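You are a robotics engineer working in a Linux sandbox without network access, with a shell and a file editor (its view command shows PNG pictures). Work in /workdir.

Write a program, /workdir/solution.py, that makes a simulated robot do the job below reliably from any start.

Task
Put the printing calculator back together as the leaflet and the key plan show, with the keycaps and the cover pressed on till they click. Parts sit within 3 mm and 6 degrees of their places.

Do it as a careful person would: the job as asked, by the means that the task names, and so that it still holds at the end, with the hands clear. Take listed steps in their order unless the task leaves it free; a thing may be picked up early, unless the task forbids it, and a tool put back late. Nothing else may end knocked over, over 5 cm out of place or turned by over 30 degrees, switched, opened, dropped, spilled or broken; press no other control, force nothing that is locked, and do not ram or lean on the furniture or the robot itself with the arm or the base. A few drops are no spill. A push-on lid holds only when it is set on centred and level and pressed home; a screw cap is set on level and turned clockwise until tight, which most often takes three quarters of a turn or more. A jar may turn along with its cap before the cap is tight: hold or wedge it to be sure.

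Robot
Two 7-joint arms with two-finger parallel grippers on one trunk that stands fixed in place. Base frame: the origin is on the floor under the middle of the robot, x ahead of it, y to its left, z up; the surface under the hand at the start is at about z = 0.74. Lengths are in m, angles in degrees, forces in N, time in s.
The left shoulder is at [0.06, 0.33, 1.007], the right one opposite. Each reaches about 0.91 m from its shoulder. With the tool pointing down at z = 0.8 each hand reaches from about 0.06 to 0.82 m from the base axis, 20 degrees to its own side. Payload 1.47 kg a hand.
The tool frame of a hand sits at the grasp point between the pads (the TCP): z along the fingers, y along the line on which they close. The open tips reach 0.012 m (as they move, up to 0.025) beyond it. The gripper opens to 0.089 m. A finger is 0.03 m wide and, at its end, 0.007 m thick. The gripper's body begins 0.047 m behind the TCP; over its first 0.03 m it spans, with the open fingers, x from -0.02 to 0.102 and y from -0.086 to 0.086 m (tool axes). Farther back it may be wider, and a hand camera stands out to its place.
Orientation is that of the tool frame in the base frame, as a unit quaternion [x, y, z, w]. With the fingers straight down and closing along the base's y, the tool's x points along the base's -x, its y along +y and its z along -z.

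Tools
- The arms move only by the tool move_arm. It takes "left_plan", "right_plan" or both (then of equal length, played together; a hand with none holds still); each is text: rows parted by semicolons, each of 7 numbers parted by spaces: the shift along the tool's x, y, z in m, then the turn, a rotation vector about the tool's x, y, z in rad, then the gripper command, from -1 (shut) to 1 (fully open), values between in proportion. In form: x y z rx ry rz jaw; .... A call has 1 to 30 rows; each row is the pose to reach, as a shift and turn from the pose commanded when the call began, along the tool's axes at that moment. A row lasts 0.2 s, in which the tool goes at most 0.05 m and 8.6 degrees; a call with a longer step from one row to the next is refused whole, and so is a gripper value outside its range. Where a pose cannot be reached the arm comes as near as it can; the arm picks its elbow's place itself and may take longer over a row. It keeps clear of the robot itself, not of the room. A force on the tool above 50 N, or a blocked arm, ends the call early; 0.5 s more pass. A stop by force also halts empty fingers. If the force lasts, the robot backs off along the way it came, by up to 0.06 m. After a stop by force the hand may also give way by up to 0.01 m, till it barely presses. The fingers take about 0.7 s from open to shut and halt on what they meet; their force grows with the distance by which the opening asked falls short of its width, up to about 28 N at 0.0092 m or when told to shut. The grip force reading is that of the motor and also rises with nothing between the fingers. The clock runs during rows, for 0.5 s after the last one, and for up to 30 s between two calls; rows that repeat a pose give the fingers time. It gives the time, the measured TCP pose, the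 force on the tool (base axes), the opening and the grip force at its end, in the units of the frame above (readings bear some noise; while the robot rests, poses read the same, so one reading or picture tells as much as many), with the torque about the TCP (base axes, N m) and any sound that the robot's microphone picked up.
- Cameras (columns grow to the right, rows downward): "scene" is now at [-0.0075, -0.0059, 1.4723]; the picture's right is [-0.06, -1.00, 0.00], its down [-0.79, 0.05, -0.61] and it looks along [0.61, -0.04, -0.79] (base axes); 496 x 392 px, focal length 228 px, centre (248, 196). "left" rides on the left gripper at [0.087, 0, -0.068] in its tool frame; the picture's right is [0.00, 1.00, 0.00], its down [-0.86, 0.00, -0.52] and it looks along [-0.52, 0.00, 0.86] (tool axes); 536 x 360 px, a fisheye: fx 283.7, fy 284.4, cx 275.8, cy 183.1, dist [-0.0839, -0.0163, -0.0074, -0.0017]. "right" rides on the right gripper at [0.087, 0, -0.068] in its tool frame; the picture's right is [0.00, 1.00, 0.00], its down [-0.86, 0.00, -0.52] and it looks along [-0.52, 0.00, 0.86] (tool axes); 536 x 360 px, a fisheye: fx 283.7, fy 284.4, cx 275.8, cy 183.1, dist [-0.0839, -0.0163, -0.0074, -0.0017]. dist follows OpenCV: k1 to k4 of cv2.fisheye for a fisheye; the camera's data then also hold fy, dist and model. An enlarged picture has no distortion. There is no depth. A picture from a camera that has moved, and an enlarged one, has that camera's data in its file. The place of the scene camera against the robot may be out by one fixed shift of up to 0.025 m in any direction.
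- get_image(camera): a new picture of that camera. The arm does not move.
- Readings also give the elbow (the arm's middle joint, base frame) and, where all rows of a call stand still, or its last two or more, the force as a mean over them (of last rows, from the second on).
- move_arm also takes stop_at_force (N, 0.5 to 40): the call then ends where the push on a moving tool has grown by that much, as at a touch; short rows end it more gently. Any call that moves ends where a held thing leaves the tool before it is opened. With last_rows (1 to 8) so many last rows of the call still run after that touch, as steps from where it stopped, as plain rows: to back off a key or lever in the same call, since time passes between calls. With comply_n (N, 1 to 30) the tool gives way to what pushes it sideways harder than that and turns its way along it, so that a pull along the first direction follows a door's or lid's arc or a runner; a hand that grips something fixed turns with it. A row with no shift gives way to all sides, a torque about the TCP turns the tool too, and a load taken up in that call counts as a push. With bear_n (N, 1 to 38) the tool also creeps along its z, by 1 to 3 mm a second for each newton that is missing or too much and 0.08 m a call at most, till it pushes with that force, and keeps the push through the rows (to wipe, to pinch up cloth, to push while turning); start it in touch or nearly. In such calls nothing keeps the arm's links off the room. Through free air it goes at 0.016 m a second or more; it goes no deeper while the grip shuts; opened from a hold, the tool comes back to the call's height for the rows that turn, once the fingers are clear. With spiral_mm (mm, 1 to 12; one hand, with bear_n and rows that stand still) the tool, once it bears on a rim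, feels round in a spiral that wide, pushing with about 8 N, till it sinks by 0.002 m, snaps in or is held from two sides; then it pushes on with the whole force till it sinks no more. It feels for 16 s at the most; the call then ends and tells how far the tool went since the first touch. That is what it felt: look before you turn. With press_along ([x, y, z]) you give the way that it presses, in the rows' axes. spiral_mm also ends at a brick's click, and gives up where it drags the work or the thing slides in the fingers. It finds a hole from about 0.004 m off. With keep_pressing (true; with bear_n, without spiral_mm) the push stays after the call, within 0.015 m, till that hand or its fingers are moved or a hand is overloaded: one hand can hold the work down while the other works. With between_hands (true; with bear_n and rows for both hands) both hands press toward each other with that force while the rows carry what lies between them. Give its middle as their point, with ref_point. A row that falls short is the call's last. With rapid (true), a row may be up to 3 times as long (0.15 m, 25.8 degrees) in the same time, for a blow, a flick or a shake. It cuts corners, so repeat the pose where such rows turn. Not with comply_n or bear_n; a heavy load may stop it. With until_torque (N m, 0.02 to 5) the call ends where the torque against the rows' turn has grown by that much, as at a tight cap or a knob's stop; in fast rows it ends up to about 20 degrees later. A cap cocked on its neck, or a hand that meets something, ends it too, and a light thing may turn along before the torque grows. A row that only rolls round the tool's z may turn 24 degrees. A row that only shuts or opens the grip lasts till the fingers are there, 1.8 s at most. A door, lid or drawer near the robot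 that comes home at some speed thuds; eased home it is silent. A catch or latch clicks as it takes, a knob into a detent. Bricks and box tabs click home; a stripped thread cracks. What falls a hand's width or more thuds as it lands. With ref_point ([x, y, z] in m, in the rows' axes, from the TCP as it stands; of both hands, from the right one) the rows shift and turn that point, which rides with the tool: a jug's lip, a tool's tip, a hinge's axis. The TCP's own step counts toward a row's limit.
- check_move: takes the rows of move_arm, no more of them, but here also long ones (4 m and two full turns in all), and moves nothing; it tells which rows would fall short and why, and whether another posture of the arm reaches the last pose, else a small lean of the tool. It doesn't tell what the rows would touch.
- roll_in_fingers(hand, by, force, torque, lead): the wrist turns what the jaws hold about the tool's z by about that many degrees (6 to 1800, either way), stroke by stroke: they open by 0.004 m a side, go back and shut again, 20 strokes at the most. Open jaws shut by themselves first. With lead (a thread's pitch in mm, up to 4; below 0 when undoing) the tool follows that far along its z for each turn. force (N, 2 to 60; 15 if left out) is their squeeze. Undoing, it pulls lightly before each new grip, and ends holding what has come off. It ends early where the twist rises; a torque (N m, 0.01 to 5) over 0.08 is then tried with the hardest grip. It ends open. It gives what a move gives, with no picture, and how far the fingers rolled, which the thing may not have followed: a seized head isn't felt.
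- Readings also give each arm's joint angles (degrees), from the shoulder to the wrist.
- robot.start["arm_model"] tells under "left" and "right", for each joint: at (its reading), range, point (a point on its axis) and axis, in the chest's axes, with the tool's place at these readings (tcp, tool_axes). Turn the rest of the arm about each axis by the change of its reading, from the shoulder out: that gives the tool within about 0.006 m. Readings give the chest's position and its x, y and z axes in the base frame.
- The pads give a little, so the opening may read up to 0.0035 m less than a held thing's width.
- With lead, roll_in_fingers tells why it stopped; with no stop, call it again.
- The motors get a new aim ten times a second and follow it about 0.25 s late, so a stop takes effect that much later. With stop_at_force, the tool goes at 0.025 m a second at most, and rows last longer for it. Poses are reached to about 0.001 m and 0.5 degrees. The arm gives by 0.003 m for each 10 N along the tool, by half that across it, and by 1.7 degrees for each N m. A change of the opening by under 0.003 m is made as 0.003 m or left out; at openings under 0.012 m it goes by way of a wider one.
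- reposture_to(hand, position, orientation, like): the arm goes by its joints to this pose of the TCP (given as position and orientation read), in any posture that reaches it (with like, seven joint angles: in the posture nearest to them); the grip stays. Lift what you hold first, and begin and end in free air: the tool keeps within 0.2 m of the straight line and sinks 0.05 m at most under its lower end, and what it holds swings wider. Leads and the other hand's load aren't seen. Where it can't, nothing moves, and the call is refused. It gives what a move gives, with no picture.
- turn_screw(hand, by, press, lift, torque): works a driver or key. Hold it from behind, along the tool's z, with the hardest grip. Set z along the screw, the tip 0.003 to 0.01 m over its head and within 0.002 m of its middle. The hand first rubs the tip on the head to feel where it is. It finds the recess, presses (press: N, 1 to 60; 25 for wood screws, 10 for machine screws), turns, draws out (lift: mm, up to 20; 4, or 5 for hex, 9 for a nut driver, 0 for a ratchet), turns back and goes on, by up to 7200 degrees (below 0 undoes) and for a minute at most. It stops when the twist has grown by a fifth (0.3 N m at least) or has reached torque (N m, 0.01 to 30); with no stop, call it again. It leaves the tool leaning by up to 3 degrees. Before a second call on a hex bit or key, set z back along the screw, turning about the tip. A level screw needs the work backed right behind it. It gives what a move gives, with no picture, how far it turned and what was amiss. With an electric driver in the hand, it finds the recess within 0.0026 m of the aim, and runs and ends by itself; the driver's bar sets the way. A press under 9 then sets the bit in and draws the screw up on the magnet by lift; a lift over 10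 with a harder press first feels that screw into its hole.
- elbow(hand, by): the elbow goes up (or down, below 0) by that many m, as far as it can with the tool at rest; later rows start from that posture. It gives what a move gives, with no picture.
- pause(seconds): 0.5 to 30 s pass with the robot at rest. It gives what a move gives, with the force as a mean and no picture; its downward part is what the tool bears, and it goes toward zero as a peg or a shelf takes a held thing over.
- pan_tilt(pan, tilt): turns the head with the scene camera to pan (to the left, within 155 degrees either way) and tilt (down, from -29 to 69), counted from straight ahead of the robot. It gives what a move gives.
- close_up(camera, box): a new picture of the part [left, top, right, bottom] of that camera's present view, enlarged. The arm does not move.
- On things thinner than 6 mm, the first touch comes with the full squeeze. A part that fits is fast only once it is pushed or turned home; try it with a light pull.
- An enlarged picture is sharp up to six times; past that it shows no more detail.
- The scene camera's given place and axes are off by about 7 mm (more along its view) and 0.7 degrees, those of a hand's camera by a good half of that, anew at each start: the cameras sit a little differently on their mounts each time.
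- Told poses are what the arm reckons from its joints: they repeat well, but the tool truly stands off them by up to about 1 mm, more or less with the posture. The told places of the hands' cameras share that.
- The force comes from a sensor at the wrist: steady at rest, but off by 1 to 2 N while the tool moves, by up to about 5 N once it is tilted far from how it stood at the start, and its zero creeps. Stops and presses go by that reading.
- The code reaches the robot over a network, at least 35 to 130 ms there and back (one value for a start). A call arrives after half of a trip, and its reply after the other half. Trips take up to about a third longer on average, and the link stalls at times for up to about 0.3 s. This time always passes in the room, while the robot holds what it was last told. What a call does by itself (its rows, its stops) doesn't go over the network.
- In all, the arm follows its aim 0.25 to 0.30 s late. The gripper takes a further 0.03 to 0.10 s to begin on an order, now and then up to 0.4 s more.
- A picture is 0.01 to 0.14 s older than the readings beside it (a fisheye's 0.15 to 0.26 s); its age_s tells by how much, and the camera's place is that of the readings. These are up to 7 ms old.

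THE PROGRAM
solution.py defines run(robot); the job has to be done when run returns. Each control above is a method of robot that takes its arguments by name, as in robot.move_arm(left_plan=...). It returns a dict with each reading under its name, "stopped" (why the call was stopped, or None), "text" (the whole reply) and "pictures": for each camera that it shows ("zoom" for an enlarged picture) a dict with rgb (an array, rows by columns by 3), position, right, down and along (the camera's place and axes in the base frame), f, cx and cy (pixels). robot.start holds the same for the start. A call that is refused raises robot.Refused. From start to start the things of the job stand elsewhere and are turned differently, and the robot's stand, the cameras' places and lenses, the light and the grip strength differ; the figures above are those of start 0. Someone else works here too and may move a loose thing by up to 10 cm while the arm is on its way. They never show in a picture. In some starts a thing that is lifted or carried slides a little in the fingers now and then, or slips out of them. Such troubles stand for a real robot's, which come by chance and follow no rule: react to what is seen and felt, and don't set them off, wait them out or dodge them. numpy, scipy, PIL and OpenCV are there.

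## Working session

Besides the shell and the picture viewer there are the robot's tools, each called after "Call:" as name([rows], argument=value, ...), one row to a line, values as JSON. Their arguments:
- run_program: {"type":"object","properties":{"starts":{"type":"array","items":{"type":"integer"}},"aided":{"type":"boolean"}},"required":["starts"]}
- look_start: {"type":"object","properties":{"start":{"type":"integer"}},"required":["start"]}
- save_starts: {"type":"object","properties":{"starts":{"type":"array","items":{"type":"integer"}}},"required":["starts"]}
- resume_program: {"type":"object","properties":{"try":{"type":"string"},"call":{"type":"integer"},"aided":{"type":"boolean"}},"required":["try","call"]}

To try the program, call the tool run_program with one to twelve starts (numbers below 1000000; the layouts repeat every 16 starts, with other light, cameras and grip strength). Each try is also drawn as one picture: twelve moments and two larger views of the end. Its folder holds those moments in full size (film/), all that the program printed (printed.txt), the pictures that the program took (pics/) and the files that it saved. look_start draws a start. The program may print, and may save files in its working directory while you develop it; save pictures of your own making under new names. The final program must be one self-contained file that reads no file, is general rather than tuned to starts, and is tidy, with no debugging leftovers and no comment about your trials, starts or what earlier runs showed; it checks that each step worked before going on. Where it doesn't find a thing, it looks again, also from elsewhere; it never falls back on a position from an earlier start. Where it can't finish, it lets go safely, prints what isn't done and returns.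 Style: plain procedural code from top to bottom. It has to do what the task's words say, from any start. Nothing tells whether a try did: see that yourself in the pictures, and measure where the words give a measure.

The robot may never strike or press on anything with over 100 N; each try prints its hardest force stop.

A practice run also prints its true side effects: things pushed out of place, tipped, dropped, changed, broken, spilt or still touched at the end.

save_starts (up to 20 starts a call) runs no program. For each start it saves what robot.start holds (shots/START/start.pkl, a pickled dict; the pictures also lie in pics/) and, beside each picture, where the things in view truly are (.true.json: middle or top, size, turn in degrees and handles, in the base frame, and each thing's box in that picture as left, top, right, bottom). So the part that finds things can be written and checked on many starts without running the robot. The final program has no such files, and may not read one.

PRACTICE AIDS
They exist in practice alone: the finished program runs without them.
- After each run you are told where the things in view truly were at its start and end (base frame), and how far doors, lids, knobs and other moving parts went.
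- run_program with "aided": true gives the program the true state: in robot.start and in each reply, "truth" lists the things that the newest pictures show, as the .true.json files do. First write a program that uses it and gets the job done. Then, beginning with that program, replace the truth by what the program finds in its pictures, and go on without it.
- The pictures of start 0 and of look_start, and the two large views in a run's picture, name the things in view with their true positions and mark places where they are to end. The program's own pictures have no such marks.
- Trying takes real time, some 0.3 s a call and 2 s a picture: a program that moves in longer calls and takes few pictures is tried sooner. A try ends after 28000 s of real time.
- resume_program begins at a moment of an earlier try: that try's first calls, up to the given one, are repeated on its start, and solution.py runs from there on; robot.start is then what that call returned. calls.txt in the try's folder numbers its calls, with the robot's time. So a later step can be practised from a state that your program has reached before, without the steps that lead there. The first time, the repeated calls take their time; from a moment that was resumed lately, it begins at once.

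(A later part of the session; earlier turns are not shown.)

View /workdir/tmp/a.png

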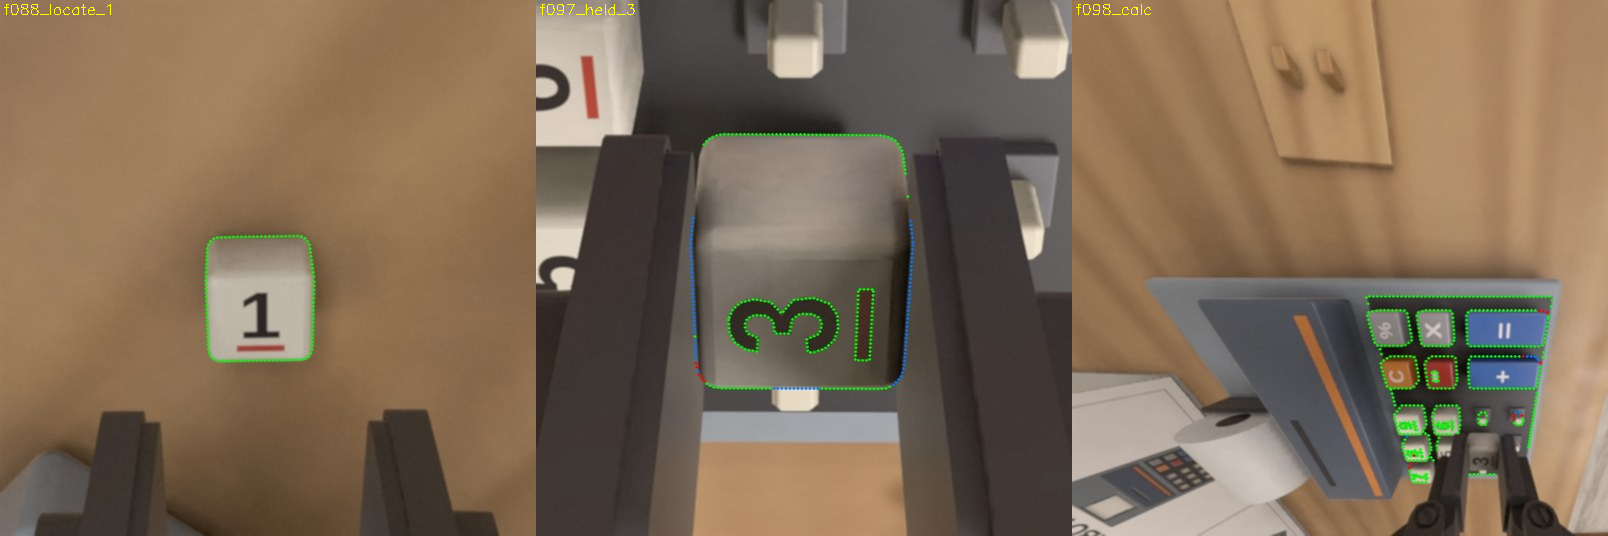

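```bash
cd /workdir && ls -la . src dev tmp runs && cat build.sh && wc -l src/*.py
```

```text
.:
total 104
drwxr-xr-x 10 agent agent  4096 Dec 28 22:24 .
drwxr-xr-x 22 root  root   4096 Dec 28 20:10 ..
-rwxr-xr-x  1 agent agent   291 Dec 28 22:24 build.sh
drwxr-xr-x  2 agent agent  4096 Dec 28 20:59 dev
drwxr-xr-x  3 agent agent  4096 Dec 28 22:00 old
drwxr-xr-x  2 agent agent  4096 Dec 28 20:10 pics
drwxr-xr-x 25 agent agent  4096 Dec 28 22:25 runs
drwxr-xr-x 18 agent agent  4096 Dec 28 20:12 shots
-rw-r--r--  1 agent agent 55327 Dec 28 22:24 solution.py
drwxr-xr-x  2 agent agent  4096 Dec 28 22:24 src
drwxr-xr-x  3 agent agent  4096 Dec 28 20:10 start0
drwxr-xr-x  2 agent agent  4096 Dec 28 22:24 tmp

dev:
total 64
drwxr-xr-x  2 agent agent 4096 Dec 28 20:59 .
drwxr-xr-x 10 agent agent 4096 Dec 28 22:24 ..
-rw-r--r--  1 agent agent 1760 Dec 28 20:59 cam0.py
-rw-r--r--  1 agent agent 1570 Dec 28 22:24 dbg.py
-rw-r--r--  1 agent agent  671 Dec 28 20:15 e1.py
-rw-r--r--  1 agent agent 1126 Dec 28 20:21 e2.py
-rw-r--r--  1 agent agent 2104 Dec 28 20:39 e3.py
-rw-r--r--  1 agent agent 1332 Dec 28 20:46 e4.py
-rw-r--r--  1 agent agent  925 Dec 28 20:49 e5.py
-rw-r--r--  1 agent agent 1656 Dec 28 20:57 e6.py
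-rw-r--r--  1 agent agent 1279 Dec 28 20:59 e7.py
-rw-r--r--  1 agent agent 1217 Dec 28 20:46 models.py
-rw-r--r--  1 agent agent 4193 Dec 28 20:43 vis.py
-rw-r--r--  1 agent agent 5542 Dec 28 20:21 xlib.py

runs:
total 100
drwxr-xr-x 25 agent agent 4096 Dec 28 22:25 .
drwxr-xr-x 10 agent agent 4096 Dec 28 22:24 ..
drwxr-xr-x  3 agent agent 4096 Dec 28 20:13 002_start7
drwxr-xr-x  4 agent agent 4096 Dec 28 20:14 003_start7
drwxr-xr-x  4 agent agent 4096 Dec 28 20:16 004_start7
drwxr-xr-x  4 agent agent 4096 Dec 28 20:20 005_start7
drwxr-xr-x  4 agent agent 4096 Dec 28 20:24 006_start7
drwxr-xr-x  4 agent agent 4096 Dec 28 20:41 007_start7
drwxr-xr-x  4 agent agent 4096 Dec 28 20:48 008_start7
drwxr-xr-x  4 agent agent 4096 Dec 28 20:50 009_start7
drwxr-xr-x  4 agent agent 4096 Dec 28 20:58 010_start7
drwxr-xr-x  4 agent agent 4096 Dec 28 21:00 011_start2
drwxr-xr-x  4 agent agent 4096 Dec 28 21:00 011_start6
drwxr-xr-x  4 agent agent 4096 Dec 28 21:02 012_start0
drwxr-xr-x  4 agent agent 4096 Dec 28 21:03 012_start10
drwxr-xr-x  4 agent agent 4096 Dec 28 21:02 012_start12
drwxr-xr-x  4 agent agent 4096 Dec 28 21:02 012_start13
drwxr-xr-x  4 agent agent 4096 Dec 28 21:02 012_start14
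drwxr-xr-x  4 agent agent 4096 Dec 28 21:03 012_start15
drwxr-xr-x  4 agent agent 4096 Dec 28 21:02 012_start3
drwxr-xr-x  4 agent agent 4096 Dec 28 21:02 012_start4
drwxr-xr-x  4 agent agent 4096 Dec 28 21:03 012_start5
drwxr-xr-x  4 agent agent 4096 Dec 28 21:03 012_start8
drwxr-xr-x  4 agent agent 4096 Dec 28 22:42 013_start14
drwxr-xr-x  4 agent agent 4096 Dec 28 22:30 013_start7

src:
total 80
drwxr-xr-x  2 agent agent 4096 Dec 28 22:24 .
drwxr-xr-x 10 agent agent 4096 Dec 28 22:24 ..
-rw-r--r--  1 agent agent 1695 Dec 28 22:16 a_geo.py
-rw-r--r--  1 agent agent 2580 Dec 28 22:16 b_arm.py
-rw-r--r--  1 agent agent 3315 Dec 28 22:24 c_cam.py
-rw-r--r--  1 agent agent 9681 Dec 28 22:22 d_models.py
-rw-r--r--  1 agent agent 9726 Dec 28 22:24 e_see.py
-rw-r--r--  1 agent agent 4720 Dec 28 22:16 f_room.py
-rw-r--r--  1 agent agent 3232 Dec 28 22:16 g_plan.py
-rw-r--r--  1 agent agent 3367 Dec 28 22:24 h_survey.py
-rw-r--r--  1 agent agent 6733 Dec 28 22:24 i_look.py
-rw-r--r--  1 agent agent 6534 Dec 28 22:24 j_hands.py
-rw-r--r--  1 agent agent 2174 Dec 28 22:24 k_run.py

tmp:
total 203608
drwxr-xr-x  2 agent agent     4096 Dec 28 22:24 .
drwxr-xr-x 10 agent agent     4096 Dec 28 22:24 ..
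-rw-r--r--  1 agent agent   753527 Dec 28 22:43 a.png
-rw-r--r--  1 agent agent  3805640 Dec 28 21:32 b.png
-rw-r--r--  1 agent agent     2844 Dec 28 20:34 ba.py
-rw-r--r--  1 agent agent     3776 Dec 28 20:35 ba2.py
-rw-r--r--  1 agent agent     1727 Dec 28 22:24 base.py
-rw-r--r--  1 agent agent 51735599 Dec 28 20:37 calviews.pkl
-rw-r--r--  1 agent agent 51735599 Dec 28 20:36 calviews2.pkl
-rw-r--r--  1 agent agent     1115 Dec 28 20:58 g1.py
-rw-r--r--  1 agent agent      997 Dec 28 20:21 k1.py
-rw-r--r--  1 agent agent 56000183 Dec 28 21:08 labs.pkl
-rw-r--r--  1 agent agent     2632 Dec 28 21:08 legends.txt
-rw-r--r--  1 agent agent      678 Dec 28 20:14 m.py
-rw-r--r--  1 agent agent      446 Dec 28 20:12 mont.py
-rw-r--r--  1 agent agent      530 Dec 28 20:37 o2.py
-rw-r--r--  1 agent agent     1562 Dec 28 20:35 ortho.py
-rw-r--r--  1 agent agent      512 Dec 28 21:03 s1.py
-rw-r--r--  1 agent agent     1504 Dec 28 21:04 s2.py
-rw-r--r--  1 agent agent     1111 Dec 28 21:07 s3.py
-rw-r--r--  1 agent agent     1268 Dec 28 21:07 s4.py
-rw-r--r--  1 agent agent     1925 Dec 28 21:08 s5.py
-rw-r--r--  1 agent agent     1428 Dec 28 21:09 s6.py
-rw-r--r--  1 agent agent  2907336 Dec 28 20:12 scenes0.png
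-rw-r--r--  1 agent agent  3031860 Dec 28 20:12 scenes1.png
-rw-r--r--  1 agent agent      306 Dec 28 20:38 t2.py
-rw-r--r--  1 agent agent 38376698 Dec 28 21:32 tops.pkl
-rw-r--r--  1 agent agent      824 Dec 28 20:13 tr.py
-rw-r--r--  1 agent agent     2568 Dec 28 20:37 tri.py
-rw-r--r--  1 agent agent     1442 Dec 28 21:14 u1.py
-rw-r--r--  1 agent agent      630 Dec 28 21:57 u2.py
-rw-r--r--  1 agent agent     2810 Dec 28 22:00 u3.py
-rw-r--r--  1 agent agent      803 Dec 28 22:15 u4.py
-rw-r--r--  1 agent agent      989 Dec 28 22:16 u5.py
-rw-r--r--  1 agent agent      628 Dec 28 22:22 u6.py
-rw-r--r--  1 agent agent     2114 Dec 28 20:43 v1.py
-rw-r--r--  1 agent agent     1169 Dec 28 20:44 v2.py
-rw-r--r--  1 agent agent     4335 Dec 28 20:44 v3.py
-rw-r--r--  1 agent agent     1205 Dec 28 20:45 v4.py
#!/bin/bash
# build.sh [final] : concatenates src into solution.py
cd /workdir
if [ "$1" = final ]; then cat src/[a-w]_*.py | grep -v '# DBG$' > solution.py; else cat src/[a-w]_*.py dev/dbg.py > solution.py; fi
python -c "compile(open('solution.py').read(),'s','exec')" && wc -l solution.py
   70 src/a_geo.py
   67 src/b_arm.py
   70 src/c_cam.py
  157 src/d_models.py
  186 src/e_see.py
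  109 src/f_room.py
   71 src/g_plan.py
   81 src/h_survey.py
  142 src/i_look.py
  148 src/j_hands.py
   49 src/k_run.py
 1150 total
```

```bash
cd /workdir && cat src/a_geo.py src/b_arm.py src/c_cam.py src/d_models.py
```

```text
"""Reassembles the printing calculator: platen, cartridge, cover, roll, then the keycaps row by row.

Lengths are in millimetres and angles in degrees; poses are 4 x 4 matrices in the base frame.
"""
from functools import cache
from itertools import product
from types import SimpleNamespace

import cv2
import numpy as np
from numpy.linalg import inv, norm
from scipy.optimize import least_squares
from scipy.spatial.transform import Rotation

TABLE = 740.0
HANDS = ("left", "right")
SIDE = {"left": 1, "right": -1}
OTHER = {"left": "right", "right": "left"}


# ---------------------------------------------------------------- poses

def frame(position=(0, 0, 0), rotation=np.eye(3)):
    pose = np.eye(4)
    pose[:3, :3], pose[:3, 3] = rotation, position
    return pose


def shift(x=0.0, y=0.0, z=0.0):
    return frame((x, y, z))


def turn(axis, angle):
    return frame(rotation=Rotation.from_euler(axis, angle, degrees=True).as_matrix())


def twist(six):
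    return frame(six[:3], Rotation.from_rotvec(np.radians(six[3:])).as_matrix())


def untwist(pose):
    return np.r_[pose[:3, 3], np.degrees(Rotation.from_matrix(pose[:3, :3]).as_rotvec())]


def apply(pose, points):
    return np.asarray(points, float) @ pose[:3, :3].T + pose[:3, 3]


def blend(a, b, part):
    return a @ twist(untwist(inv(a) @ b) * part)


def apart(a, b):
    """Distance and angle between two poses."""
    six = untwist(inv(a) @ b)
    return norm(six[:3]), norm(six[3:])


def unit(vector):
    return np.asarray(vector, float) / norm(vector)


def heading(pose):
    return np.degrees(np.arctan2(pose[1, 0], pose[0, 0]))


def on_table(x, y, yaw=0.0):
    return shift(x, y, TABLE) @ turn("z", yaw)


# ---------------------------------------------------------------- moving the arms

WRIST_BEHIND, WRIST_BESIDE = 247.0, 76.0
MOST_STRETCH, MOST_SPIN = 641.0, 158.0
FULL_GAP = 89.0
TRAVEL_HEIGHT = TABLE + 160
DOWN = np.array([0.0, 0.0, -1.0])


def tool_pose(job, hand):
    rotation = Rotation.from_quat(job.reading[hand + "_orientation"]).as_matrix()
    return frame(np.array(job.reading[hand + "_position"]) * 1000, rotation)


def finger_gap(job, hand):
    return job.reading[hand + "_finger_gap"] * 1000


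def tip_length(gap):
    """How far the fingertips reach beyond the TCP at this opening."""
    return np.sqrt(50.3 ** 2 - ((gap - 21) / 2) ** 2) - 25.2


def wrist(job, hand, pose):
    """Distance from shoulder to wrist, and angle of the last joint, for this tool pose."""
    x, y, z = (pose[:3, 3] - WRIST_BEHIND * pose[:3, 2] - job.shoulder[hand]) @ pose[:3, :3]
    return np.hypot(np.hypot(x, y) - WRIST_BESIDE, z), np.degrees(np.arctan2(y, x))


def reaches(job, hand, pose):
    stretch, spin = wrist(job, hand, pose)
    return 200 < stretch < MOST_STRETCH and abs(spin) < MOST_SPIN


def tool_at(job, hand, position, pointing, spin):
    """The tool pose with this position, direction of the fingers and angle of the last joint."""
    z = unit(pointing)
    y = unit(np.cross(z, position - WRIST_BEHIND * z - job.shoulder[hand]))
    return frame(position, np.c_[np.cross(y, z), y, z]) @ turn("z", -spin)


def follow(job, hand, poses, gap=None, pace=40.0, **options):
    """Moves the tool through the poses on straight lines; tells whether it arrived."""
    if gap is not None:
        job.gap[hand] = gap
    jaw = job.gap[hand] / FULL_GAP * 2 - 1
    steps, last = [], job.aim[hand]
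    for pose in poses:
        distance, angle = apart(last, pose)
        count = int(max(distance / pace, angle / 8)) + 1
        steps += [blend(last, pose, (i + 1) / count) for i in range(count)]
        last = pose
    steps += [last] * 2
    job.heard = ""
    for first in range(0, len(steps), 21):
        batch = steps[first:first + 21]
        rows = [untwist(inv(job.aim[hand]) @ step) for step in batch]
        plan = "; ".join(" ".join(f"{v:.5f}" for v in (*row[:3] / 1000, *np.radians(row[3:]), jaw)) for row in rows)
        job.reading = job.robot.move_arm(**{hand + "_plan": plan}, **options)
        job.heard += str(job.reading.get("heard", ""))
        if job.reading["stopped"] or "out of reach" in job.reading["text"]:
            job.aim[hand] = tool_pose(job, hand)
            return False
        job.aim[hand] = batch[-1]
    return True


# ---------------------------------------------------------------- pictures

WOOD = np.array([150.0, 103.0, 58.0])


def camera_pose(picture):
    axes = Rotation.from_matrix(np.c_[picture["right"], picture["down"], picture["along"]]).as_matrix()
    return frame(np.array(picture["position"]) * 1000, axes)


def view_of(picture, mount):
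    told = camera_pose(picture)
    return SimpleNamespace(told=told, pose=told @ mount, f=picture["f"], centre=np.array([picture["cx"], picture["cy"]]),
                           image=cv2.GaussianBlur(picture["rgb"].astype(np.float32), (0, 0), 0.8))


def lens_pixels(lens, points):
    """Where points, given in the camera's frame, lie in its whole picture."""
    x, y, z = points.T
    aside = np.hypot(x, y) + 1e-9
    angle = np.arctan2(aside, z)
    bent = angle * np.polyval(np.r_[lens["dist"][::-1], 1], angle ** 2) if "dist" in lens else np.tan(angle)
    return np.c_[x, y] * (lens["f"] * bent / aside)[:, None] + (lens["cx"], lens["cy"])


def close_up(job, camera, points):
    """An enlarged picture that holds the points."""
    lens = job.lens[camera]
    told = tool_pose(job, camera) @ job.seat[camera] if camera in HANDS else camera_pose(lens)
    spots = lens_pixels(lens, apply(inv(told @ job.mount[camera]), points))
    size = np.array(lens["rgb"].shape[1::-1])
    low, high = np.clip(spots.min(0), 0, size), np.clip(spots.max(0), 0, size)
    half = np.clip(high - low, size[0] / 6, size) / 2
    middle = np.clip((low + high) / 2, half, size - half)
    reply = job.robot.close_up(camera=camera, box=[int(v) for v in np.r_[middle - half, middle + half]])
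    return view_of(reply["pictures"]["zoom"], job.mount[camera])


def pixels(view, points, pose=np.eye(4)):
    seen = apply(inv(view.pose) @ pose, points)
    return seen[..., :2] / np.maximum(seen[..., 2:], 1) * view.f + view.centre


def sample(image, spots):
    count = spots.size // 2
    sheet = np.resize((spots - 0.5).astype(np.float32), (count // 512 + 1, 512, 2))
    values = cv2.remap(image, sheet, None, cv2.INTER_LINEAR, borderMode=cv2.BORDER_REPLICATE)
    return values.reshape(-1, *image.shape[2:])[:count].reshape(spots.shape[:-1] + image.shape[2:])


def top_view(views, low, high, height, grain):
    """The views, all taken from one point, redrawn as one that looks straight down.

    It covers the rectangle from low to high at the given height, with grain mm to a pixel.
    """
    eye = views[0].pose[:3, 3]
    x, y = np.meshgrid(np.arange(low[0], high[0], grain) + grain / 2, np.arange(high[1], low[1], -grain) - grain / 2)
    ground = np.stack([x, y, np.full_like(x, height)], -1)
    image, best = np.zeros(x.shape + (3,), np.float32), np.zeros(x.shape)
    for view in views:
        spots = pixels(view, ground)
        inside = np.minimum(spots, view.image.shape[1::-1] - spots).min(-1)
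        blur = 0.4 * grain * view.f / norm(eye - ground[len(x) // 2, len(x[0]) // 2])
        better = inside > best
        image[better] = sample(cv2.GaussianBlur(view.image, (0, 0), blur), spots)[better]
        best[better] = inside[better]
    return SimpleNamespace(pose=shift(*eye) @ turn("x", 180), f=(eye[2] - height) / grain, image=image, seen=best > 0,
                           centre=np.array([eye[0] - low[0], high[1] - eye[1]]) / grain, ground=ground)


# ---------------------------------------------------------------- what the things look like

LIGHTER, DARKER = (1, 1, 1), (-1, -1, -1)
STEMS = {key: (x, y) for row, y in zip(("7 8 9", "4 5 6", "1 2 3", "0 00 ."), (-22.4, -49.4, -76.4, -103.4))
         for key, x in zip(row.split(), (-58, -31, -4))}

# Outlines of the legends as x,y in twentieths of a millimetre, the ink on the left; a slash parts two outlines.
LEGENDS = {
    "0": "-5,92 11,90 21,77 26,42 23,-10 14,-30 -1,-35 -14,-31 -24,-17 -28,17 -26,68 -17,87 / -8,119 -34,112 -51,91 "
         "-60,56 -61,10 -54,-23 -41,-47 -20,-60 8,-62 32,-53 49,-30 58,3 59,47 53,81 40,104 20,117",
    "00": "54,78 68,72 74,45 72,-4 58,-19 39,-13 33,14 34,57 40,73 / -54,78 -41,72 -35,50 -36,4 -42,-13 -56,-18 -70,-11 "
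          "-75,15 -74,58 -67,73 / 46,98 26,90 12,69 8,33 11,-2 21,-24 36,-35 56,-38 75,-33 89,-19 97,4 99,39 95,66 "
          "85,85 70,96 / -59,98 -78,93 -91,79 -99,56 -100,22 -96,-4 -87,-24 -72,-35 -50,-38 -31,-31 -17,-15 -10,8 -9,43 "
          "-15,70 -25,87 -38,95",
    ".": "4,36 -22,28 -36,8 -37,-12 -27,-30 -9,-41 9,-41 29,-29 40,-4 29,23",
    "1": "22,119 -12,119 -56,89 -56,63 -17,87 -13,84 -13,-32 -16,-36 -57,-36 -57,-61 63,-61 63,-36 25,-36 22,-31",
    "2": "-39,111 -56,93 -63,70 -30,67 -18,89 2,93 19,85 22,64 13,47 -44,-5 -63,-33 -63,-59 59,-59 59,-33 -20,-32 "
         "-21,-23 45,34 57,63 53,92 38,110 13,119 -16,119",
    "3": "-18,118 -42,109 -57,92 -62,73 -30,71 -20,88 -2,93 15,88 22,75 20,57 8,46 -20,43 -20,19 12,15 25,2 25,-17 "
         "17,-30 0,-34 -20,-30 -33,-9 -63,-12 -64,-18 -55,-39 -35,-55 -9,-61 23,-59 48,-46 61,-19 56,13 26,32 51,50 "
         "57,77 50,98 34,112 12,119",
    "4": "13,86 12,1 -37,1 -40,6 / 6,119 -69,2 -70,-20 -68,-24 12,-24 13,-60 41,-61 45,-58 45,-25 69,-23 69,0 45,2 "
         "45,119",
    "5": "-52,119 -54,116 -60,21 -28,20 -11,32 8,32 23,19 28,-3 21,-24 5,-34 -19,-32 -33,-13 -65,-16 -61,-31 -48,-48 "
         "-26,-59 6,-61 30,-55 48,-42 59,-24 62,0 59,24 47,45 27,57 1,60 -26,50 -23,90 -19,94 51,94 51,119",
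    "6": "-6,28 18,24 27,2 23,-24 6,-36 -15,-31 -27,-8 -24,16 / -3,120 -29,112 -49,91 -60,60 -62,15 -57,-18 -43,-43 "
         "-23,-57 2,-61 28,-57 48,-43 58,-21 60,7 52,32 32,50 1,54 -29,38 -25,70 -11,90 10,93 26,76 55,80 46,102 "
         "28,116",
    "7": "59,119 -62,119 -62,91 21,91 24,87 -16,22 -33,-24 -37,-60 -3,-61 11,8 59,93",
    "8": "-14,22 11,22 26,8 26,-21 14,-36 -10,-37 -27,-25 -28,5 / -13,95 7,96 20,86 23,63 14,48 -9,46 -23,57 -24,82 / "
         "-21,118 -47,106 -60,83 -56,55 -33,34 -57,17 -64,-9 -58,-36 -40,-53 -14,-61 16,-60 42,-51 58,-31 62,-4 54,19 "
         "31,35 51,51 58,74 52,98 36,112 13,119",
    "9": "-5,94 16,86 25,59 18,37 -2,28 -21,35 -30,57 -25,83 / -9,120 -34,114 -51,101 -61,81 -63,51 -53,23 -32,6 -3,4 "
         "27,20 21,-15 7,-32 -15,-34 -30,-16 -60,-20 -50,-43 -32,-57 -2,-62 27,-54 46,-33 57,-1 59,45 53,80 40,104 "
         "19,117",
}


def block(x0, x1, y0, y1, z0, z1):
    return np.array([[x, y, z] for x in (x0, x1) for y in (y0, y1) for z in (z0, z1)], float)


def box(size, centre=(0, 0, 0)):
    return block(-1, 1, -1, 1, -1, 1) * size / 2 + centre


def grid(xs, ys, z):
    return np.array([[x, y, z] for x in xs for y in ys], float)


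def rounded(size, radius, centre=(0, 0, 0)):
    a, b = np.meshgrid(*[np.linspace(0, np.pi / 2, 5)] * 2)
    corner = np.stack([np.cos(a) * np.cos(b), np.sin(a) * np.cos(b), np.sin(b)], -1).reshape(-1, 3) * radius
    return np.vstack([(corner + np.array(size) / 2 - radius) * sign for sign in box(2)]) + centre


def disc(radius, z=0.0, count=48):
    angle = np.linspace(0, 2 * np.pi, count, endpoint=False)
    return np.c_[radius * np.cos(angle), radius * np.sin(angle), np.full(count, z)]


def cylinder(x0, x1, radius):
    return np.vstack([disc(radius, x0), disc(radius, x1)])[:, ::-1]


def rim(x, y, z):
    """Points along the four sides of a rectangle."""
    along = np.linspace(-0.8, 0.8, 5)
    return np.vstack([grid(along * x, (-y, y), z), grid((-x, x), along * y, z)])


def edge(points, step=None, weight=1.0, flat=False):
    """An outline to be matched: that of the points' hull, or the flat polygon itself; step is its colour change."""
    return SimpleNamespace(points=np.asarray(points, float), step=step, weight=weight, flat=flat)


def legend_outlines(key):
    outlines = [np.array([point.split(",") for point in text.split()], float) / 20 for text in LEGENDS[key].split("/")]
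    return [np.c_[points[::-1], np.full(len(points), 7.7)] for points in outlines]


RED_BAR = edge(block(-4.03, 4.03, -5.78, -4.58, 7.7, 7.7), (0, -1, -1))
CAP_BODY = np.vstack([rounded((18, 18, 15), 2.1), block(-7.2, 7.2, -7.2, 7.2, 7.7, 7.7)])
COVER_BODY = np.vstack([rounded((150, 56, 28.6), 2.6), block(-75, 75, -28, 28, -14.3, -14.3)])

# A part has its origin in its middle, the calculator and the wooden rest have it on the table.
# looks: points on the thing, with the colours that they show.
# holds: for each way to grip it, the heading of the pads, its width between them, their depth and their shift.
# rim, free: how far above its seat it first meets the calculator, and where it may be let go.
KINDS = {
    "platen": SimpleNamespace(
        size=np.array([82.4, 16, 16]), period=180, grain=2.0, rim=15, free=0, round=True, clicks=False,
        looks=[("black slate", grid(np.linspace(-30, 30, 9), (-4, 0, 4), 0)),
               ("white grey slate", grid((-39, -36, 36, 39), [0], 0))],
        edges=[edge(cylinder(-32.3, 32.3, 8), DARKER), edge(cylinder(32.3, 41.2, 3), None, 0.6),
               edge(cylinder(-41.2, -32.3, 3), None, 0.6)],
        holds=[(0, 16, depth, along) for depth in (13, 10.5) for along in (0, -12, 12)]),
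    "cartridge": SimpleNamespace(
        size=np.array([26, 30, 22.2]), period=180, grain=1.5, rim=8, free=0, round=False, clicks=False,
        looks=[("purple", rim(10.5, 12.5, 11)), ("white grey", disc(3, 11, 6))],
        edges=[edge(rounded((26, 30, 22.2), 1.1)), edge(disc(7, 11.2), LIGHTER)],
        holds=[(0, 30, 11, 0), (90, 26, 11, 0)]),
    "cover": SimpleNamespace(
        size=np.array([150, 56, 28.6]), period=360, grain=3.0, rim=6, free=0, round=False, clicks=True,
        looks=[("slate black", grid(np.linspace(-70, 70, 7), (-10, 3, 23), 14)),
               ("red wood", grid(np.linspace(-60, 60, 7), [-19], 14))],
        edges=[edge(COVER_BODY), edge(block(-68, 68, -22, -16, 14.4, 14.4), (1, 0.2, -0.3)),
               edge(block(-56, 8, 12, 17, 14.4, 14.4), DARKER)],
        holds=[(0, 56, depth, along) for depth in (11, 7) for along in (0, -20, 20)]),
    "roll": SimpleNamespace(
        size=np.array([57, 48, 48]), period=180, grain=2.5, rim=18, free=0, round=True, clicks=False,
        looks=[("white grey", np.vstack([rim(25, 20, 0), grid((-25, 0, 25), [0], 21), grid((-25, 25), [0], -15)]))],
        edges=[edge(cylinder(-28.5, 28.5, 24), (-0.3, 0.2, 1))],
        holds=[(90, 57, 27, 0), (0, 48, 30, 0)]),
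    "cap": SimpleNamespace(
        size=np.array([18, 18, 15]), period=90, grain=1.5, rim=11, free=7.5, round=False, clicks=True,
        looks=[("white grey", rim(7, 7, 7))],
        edges=[edge(CAP_BODY, (0.2, 0.5, 1))],
        holds=[(yaw, 18, depth, 0) for depth in (10, 6.5) for yaw in (0, 90)]),
    "calculator": SimpleNamespace(
        size=np.array([170, 244, 0]), period=360, grain=5.0,
        looks=[("black slate", grid((-72, -44, -17, 15), (-36, -63, -90), 36)),
               ("grey", grid((25, 50, 75), (70, 90, 110), 30)), ("blue", grid((33, 60), (-72, -90, -108), 39)),
               ("red", grid([33], (-22, -49), 39)), ("wood", rim(97, 133, 15))]),
    "rest": SimpleNamespace(
        size=np.array([200, 60, 0]), period=360, grain=2.5,
        looks=[("shade", grid((-75, -25), (-10, 10), 5)), ("shade", grid((32, 50, 68), (-21.5, 21.5), 4))]),
}

# Where each part belongs on the calculator, in the order of the leaflet.
SEATS = {"platen": shift(-24, 30, 43.6), "cartridge": shift(44.1, 30, 41.1), "cover": shift(0, 30, 44.3),
         "roll": shift(-24, 92, 54), **{key: shift(x, y, 39.5) for key, (x, y) in STEMS.items()}}

FUNCTION_KEYS = [((33, -22.4), 18, (1, 0.4, 0)), ((60, -22.4), 18, LIGHTER), ((33, -49.4), 18, (1, 0, 0)),
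                 ((60, -49.4), 18, LIGHTER), ((33, -89.9), 45, (0, 0.4, 1)), ((60, -89.9), 45, (0, 0.4, 1))]
CALCULATOR_EDGES = [edge(block(-75.05, 76.08, -117.3, -8.16, 30.2, 30.2), DARKER),
                    edge(block(29.3, 36.1, -48, -44.8, 46.1, 46.1), LIGHTER)]
CALCULATOR_EDGES += [edge(rounded((18, length, 15), 2.1, (*at, 38.5)), step, 0.4) for at, length, step in FUNCTION_KEYS]
BAY = edge(block(-69.1, 69.1, 6.07, 53.92, 30.3, 30.3), DARKER)
STEM = np.vstack([grid((-a, a), (-b, b), z) for a, b, z in
                  ((2, 2, 43), (3, 2, 42), (2, 3, 42), (3, 2, 34), (2, 3, 34), (2, 2, 33))])
CASE, INNER_FORK = block(-85, 85, -122, 120, 0, 30), block(9, 15, 21, 39, 30, 50.6)
CALCULATOR_BLOCKS = [CASE, INNER_FORK, block(-63, -57, 21, 39, 30, 50.6), block(-58, 10, 70, 114, 30, 48),
                     block(27.5, 60.7, 11.4, 48.6, 30, 38)]
CALCULATOR_BLOCKS += [box((18, length, 16), (*at, 38)) for at, length, _ in FUNCTION_KEYS]
CALCULATOR_BLOCKS += [box((6, 6, 13), (*at, 36.5)) for at in STEMS.values()]
REST_BLOCKS = [block(-100, 100, -30, 30, 0, 4)] + [box((5, 5, 10), at) for at in grid((-75, -25), (-10, 10), 5)]
REST_BLOCKS += [box((50, 5, 10), at) for at in grid([50], (-21.5, 21.5), 5)]


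def kind_of(name):
    return KINDS["cap" if name in STEMS else name]


def edges_of(name):
    legend = [RED_BAR] + [edge(points, DARKER, flat=True) for points in legend_outlines(name)] if name in STEMS else []
    return kind_of(name).edges + legend
```

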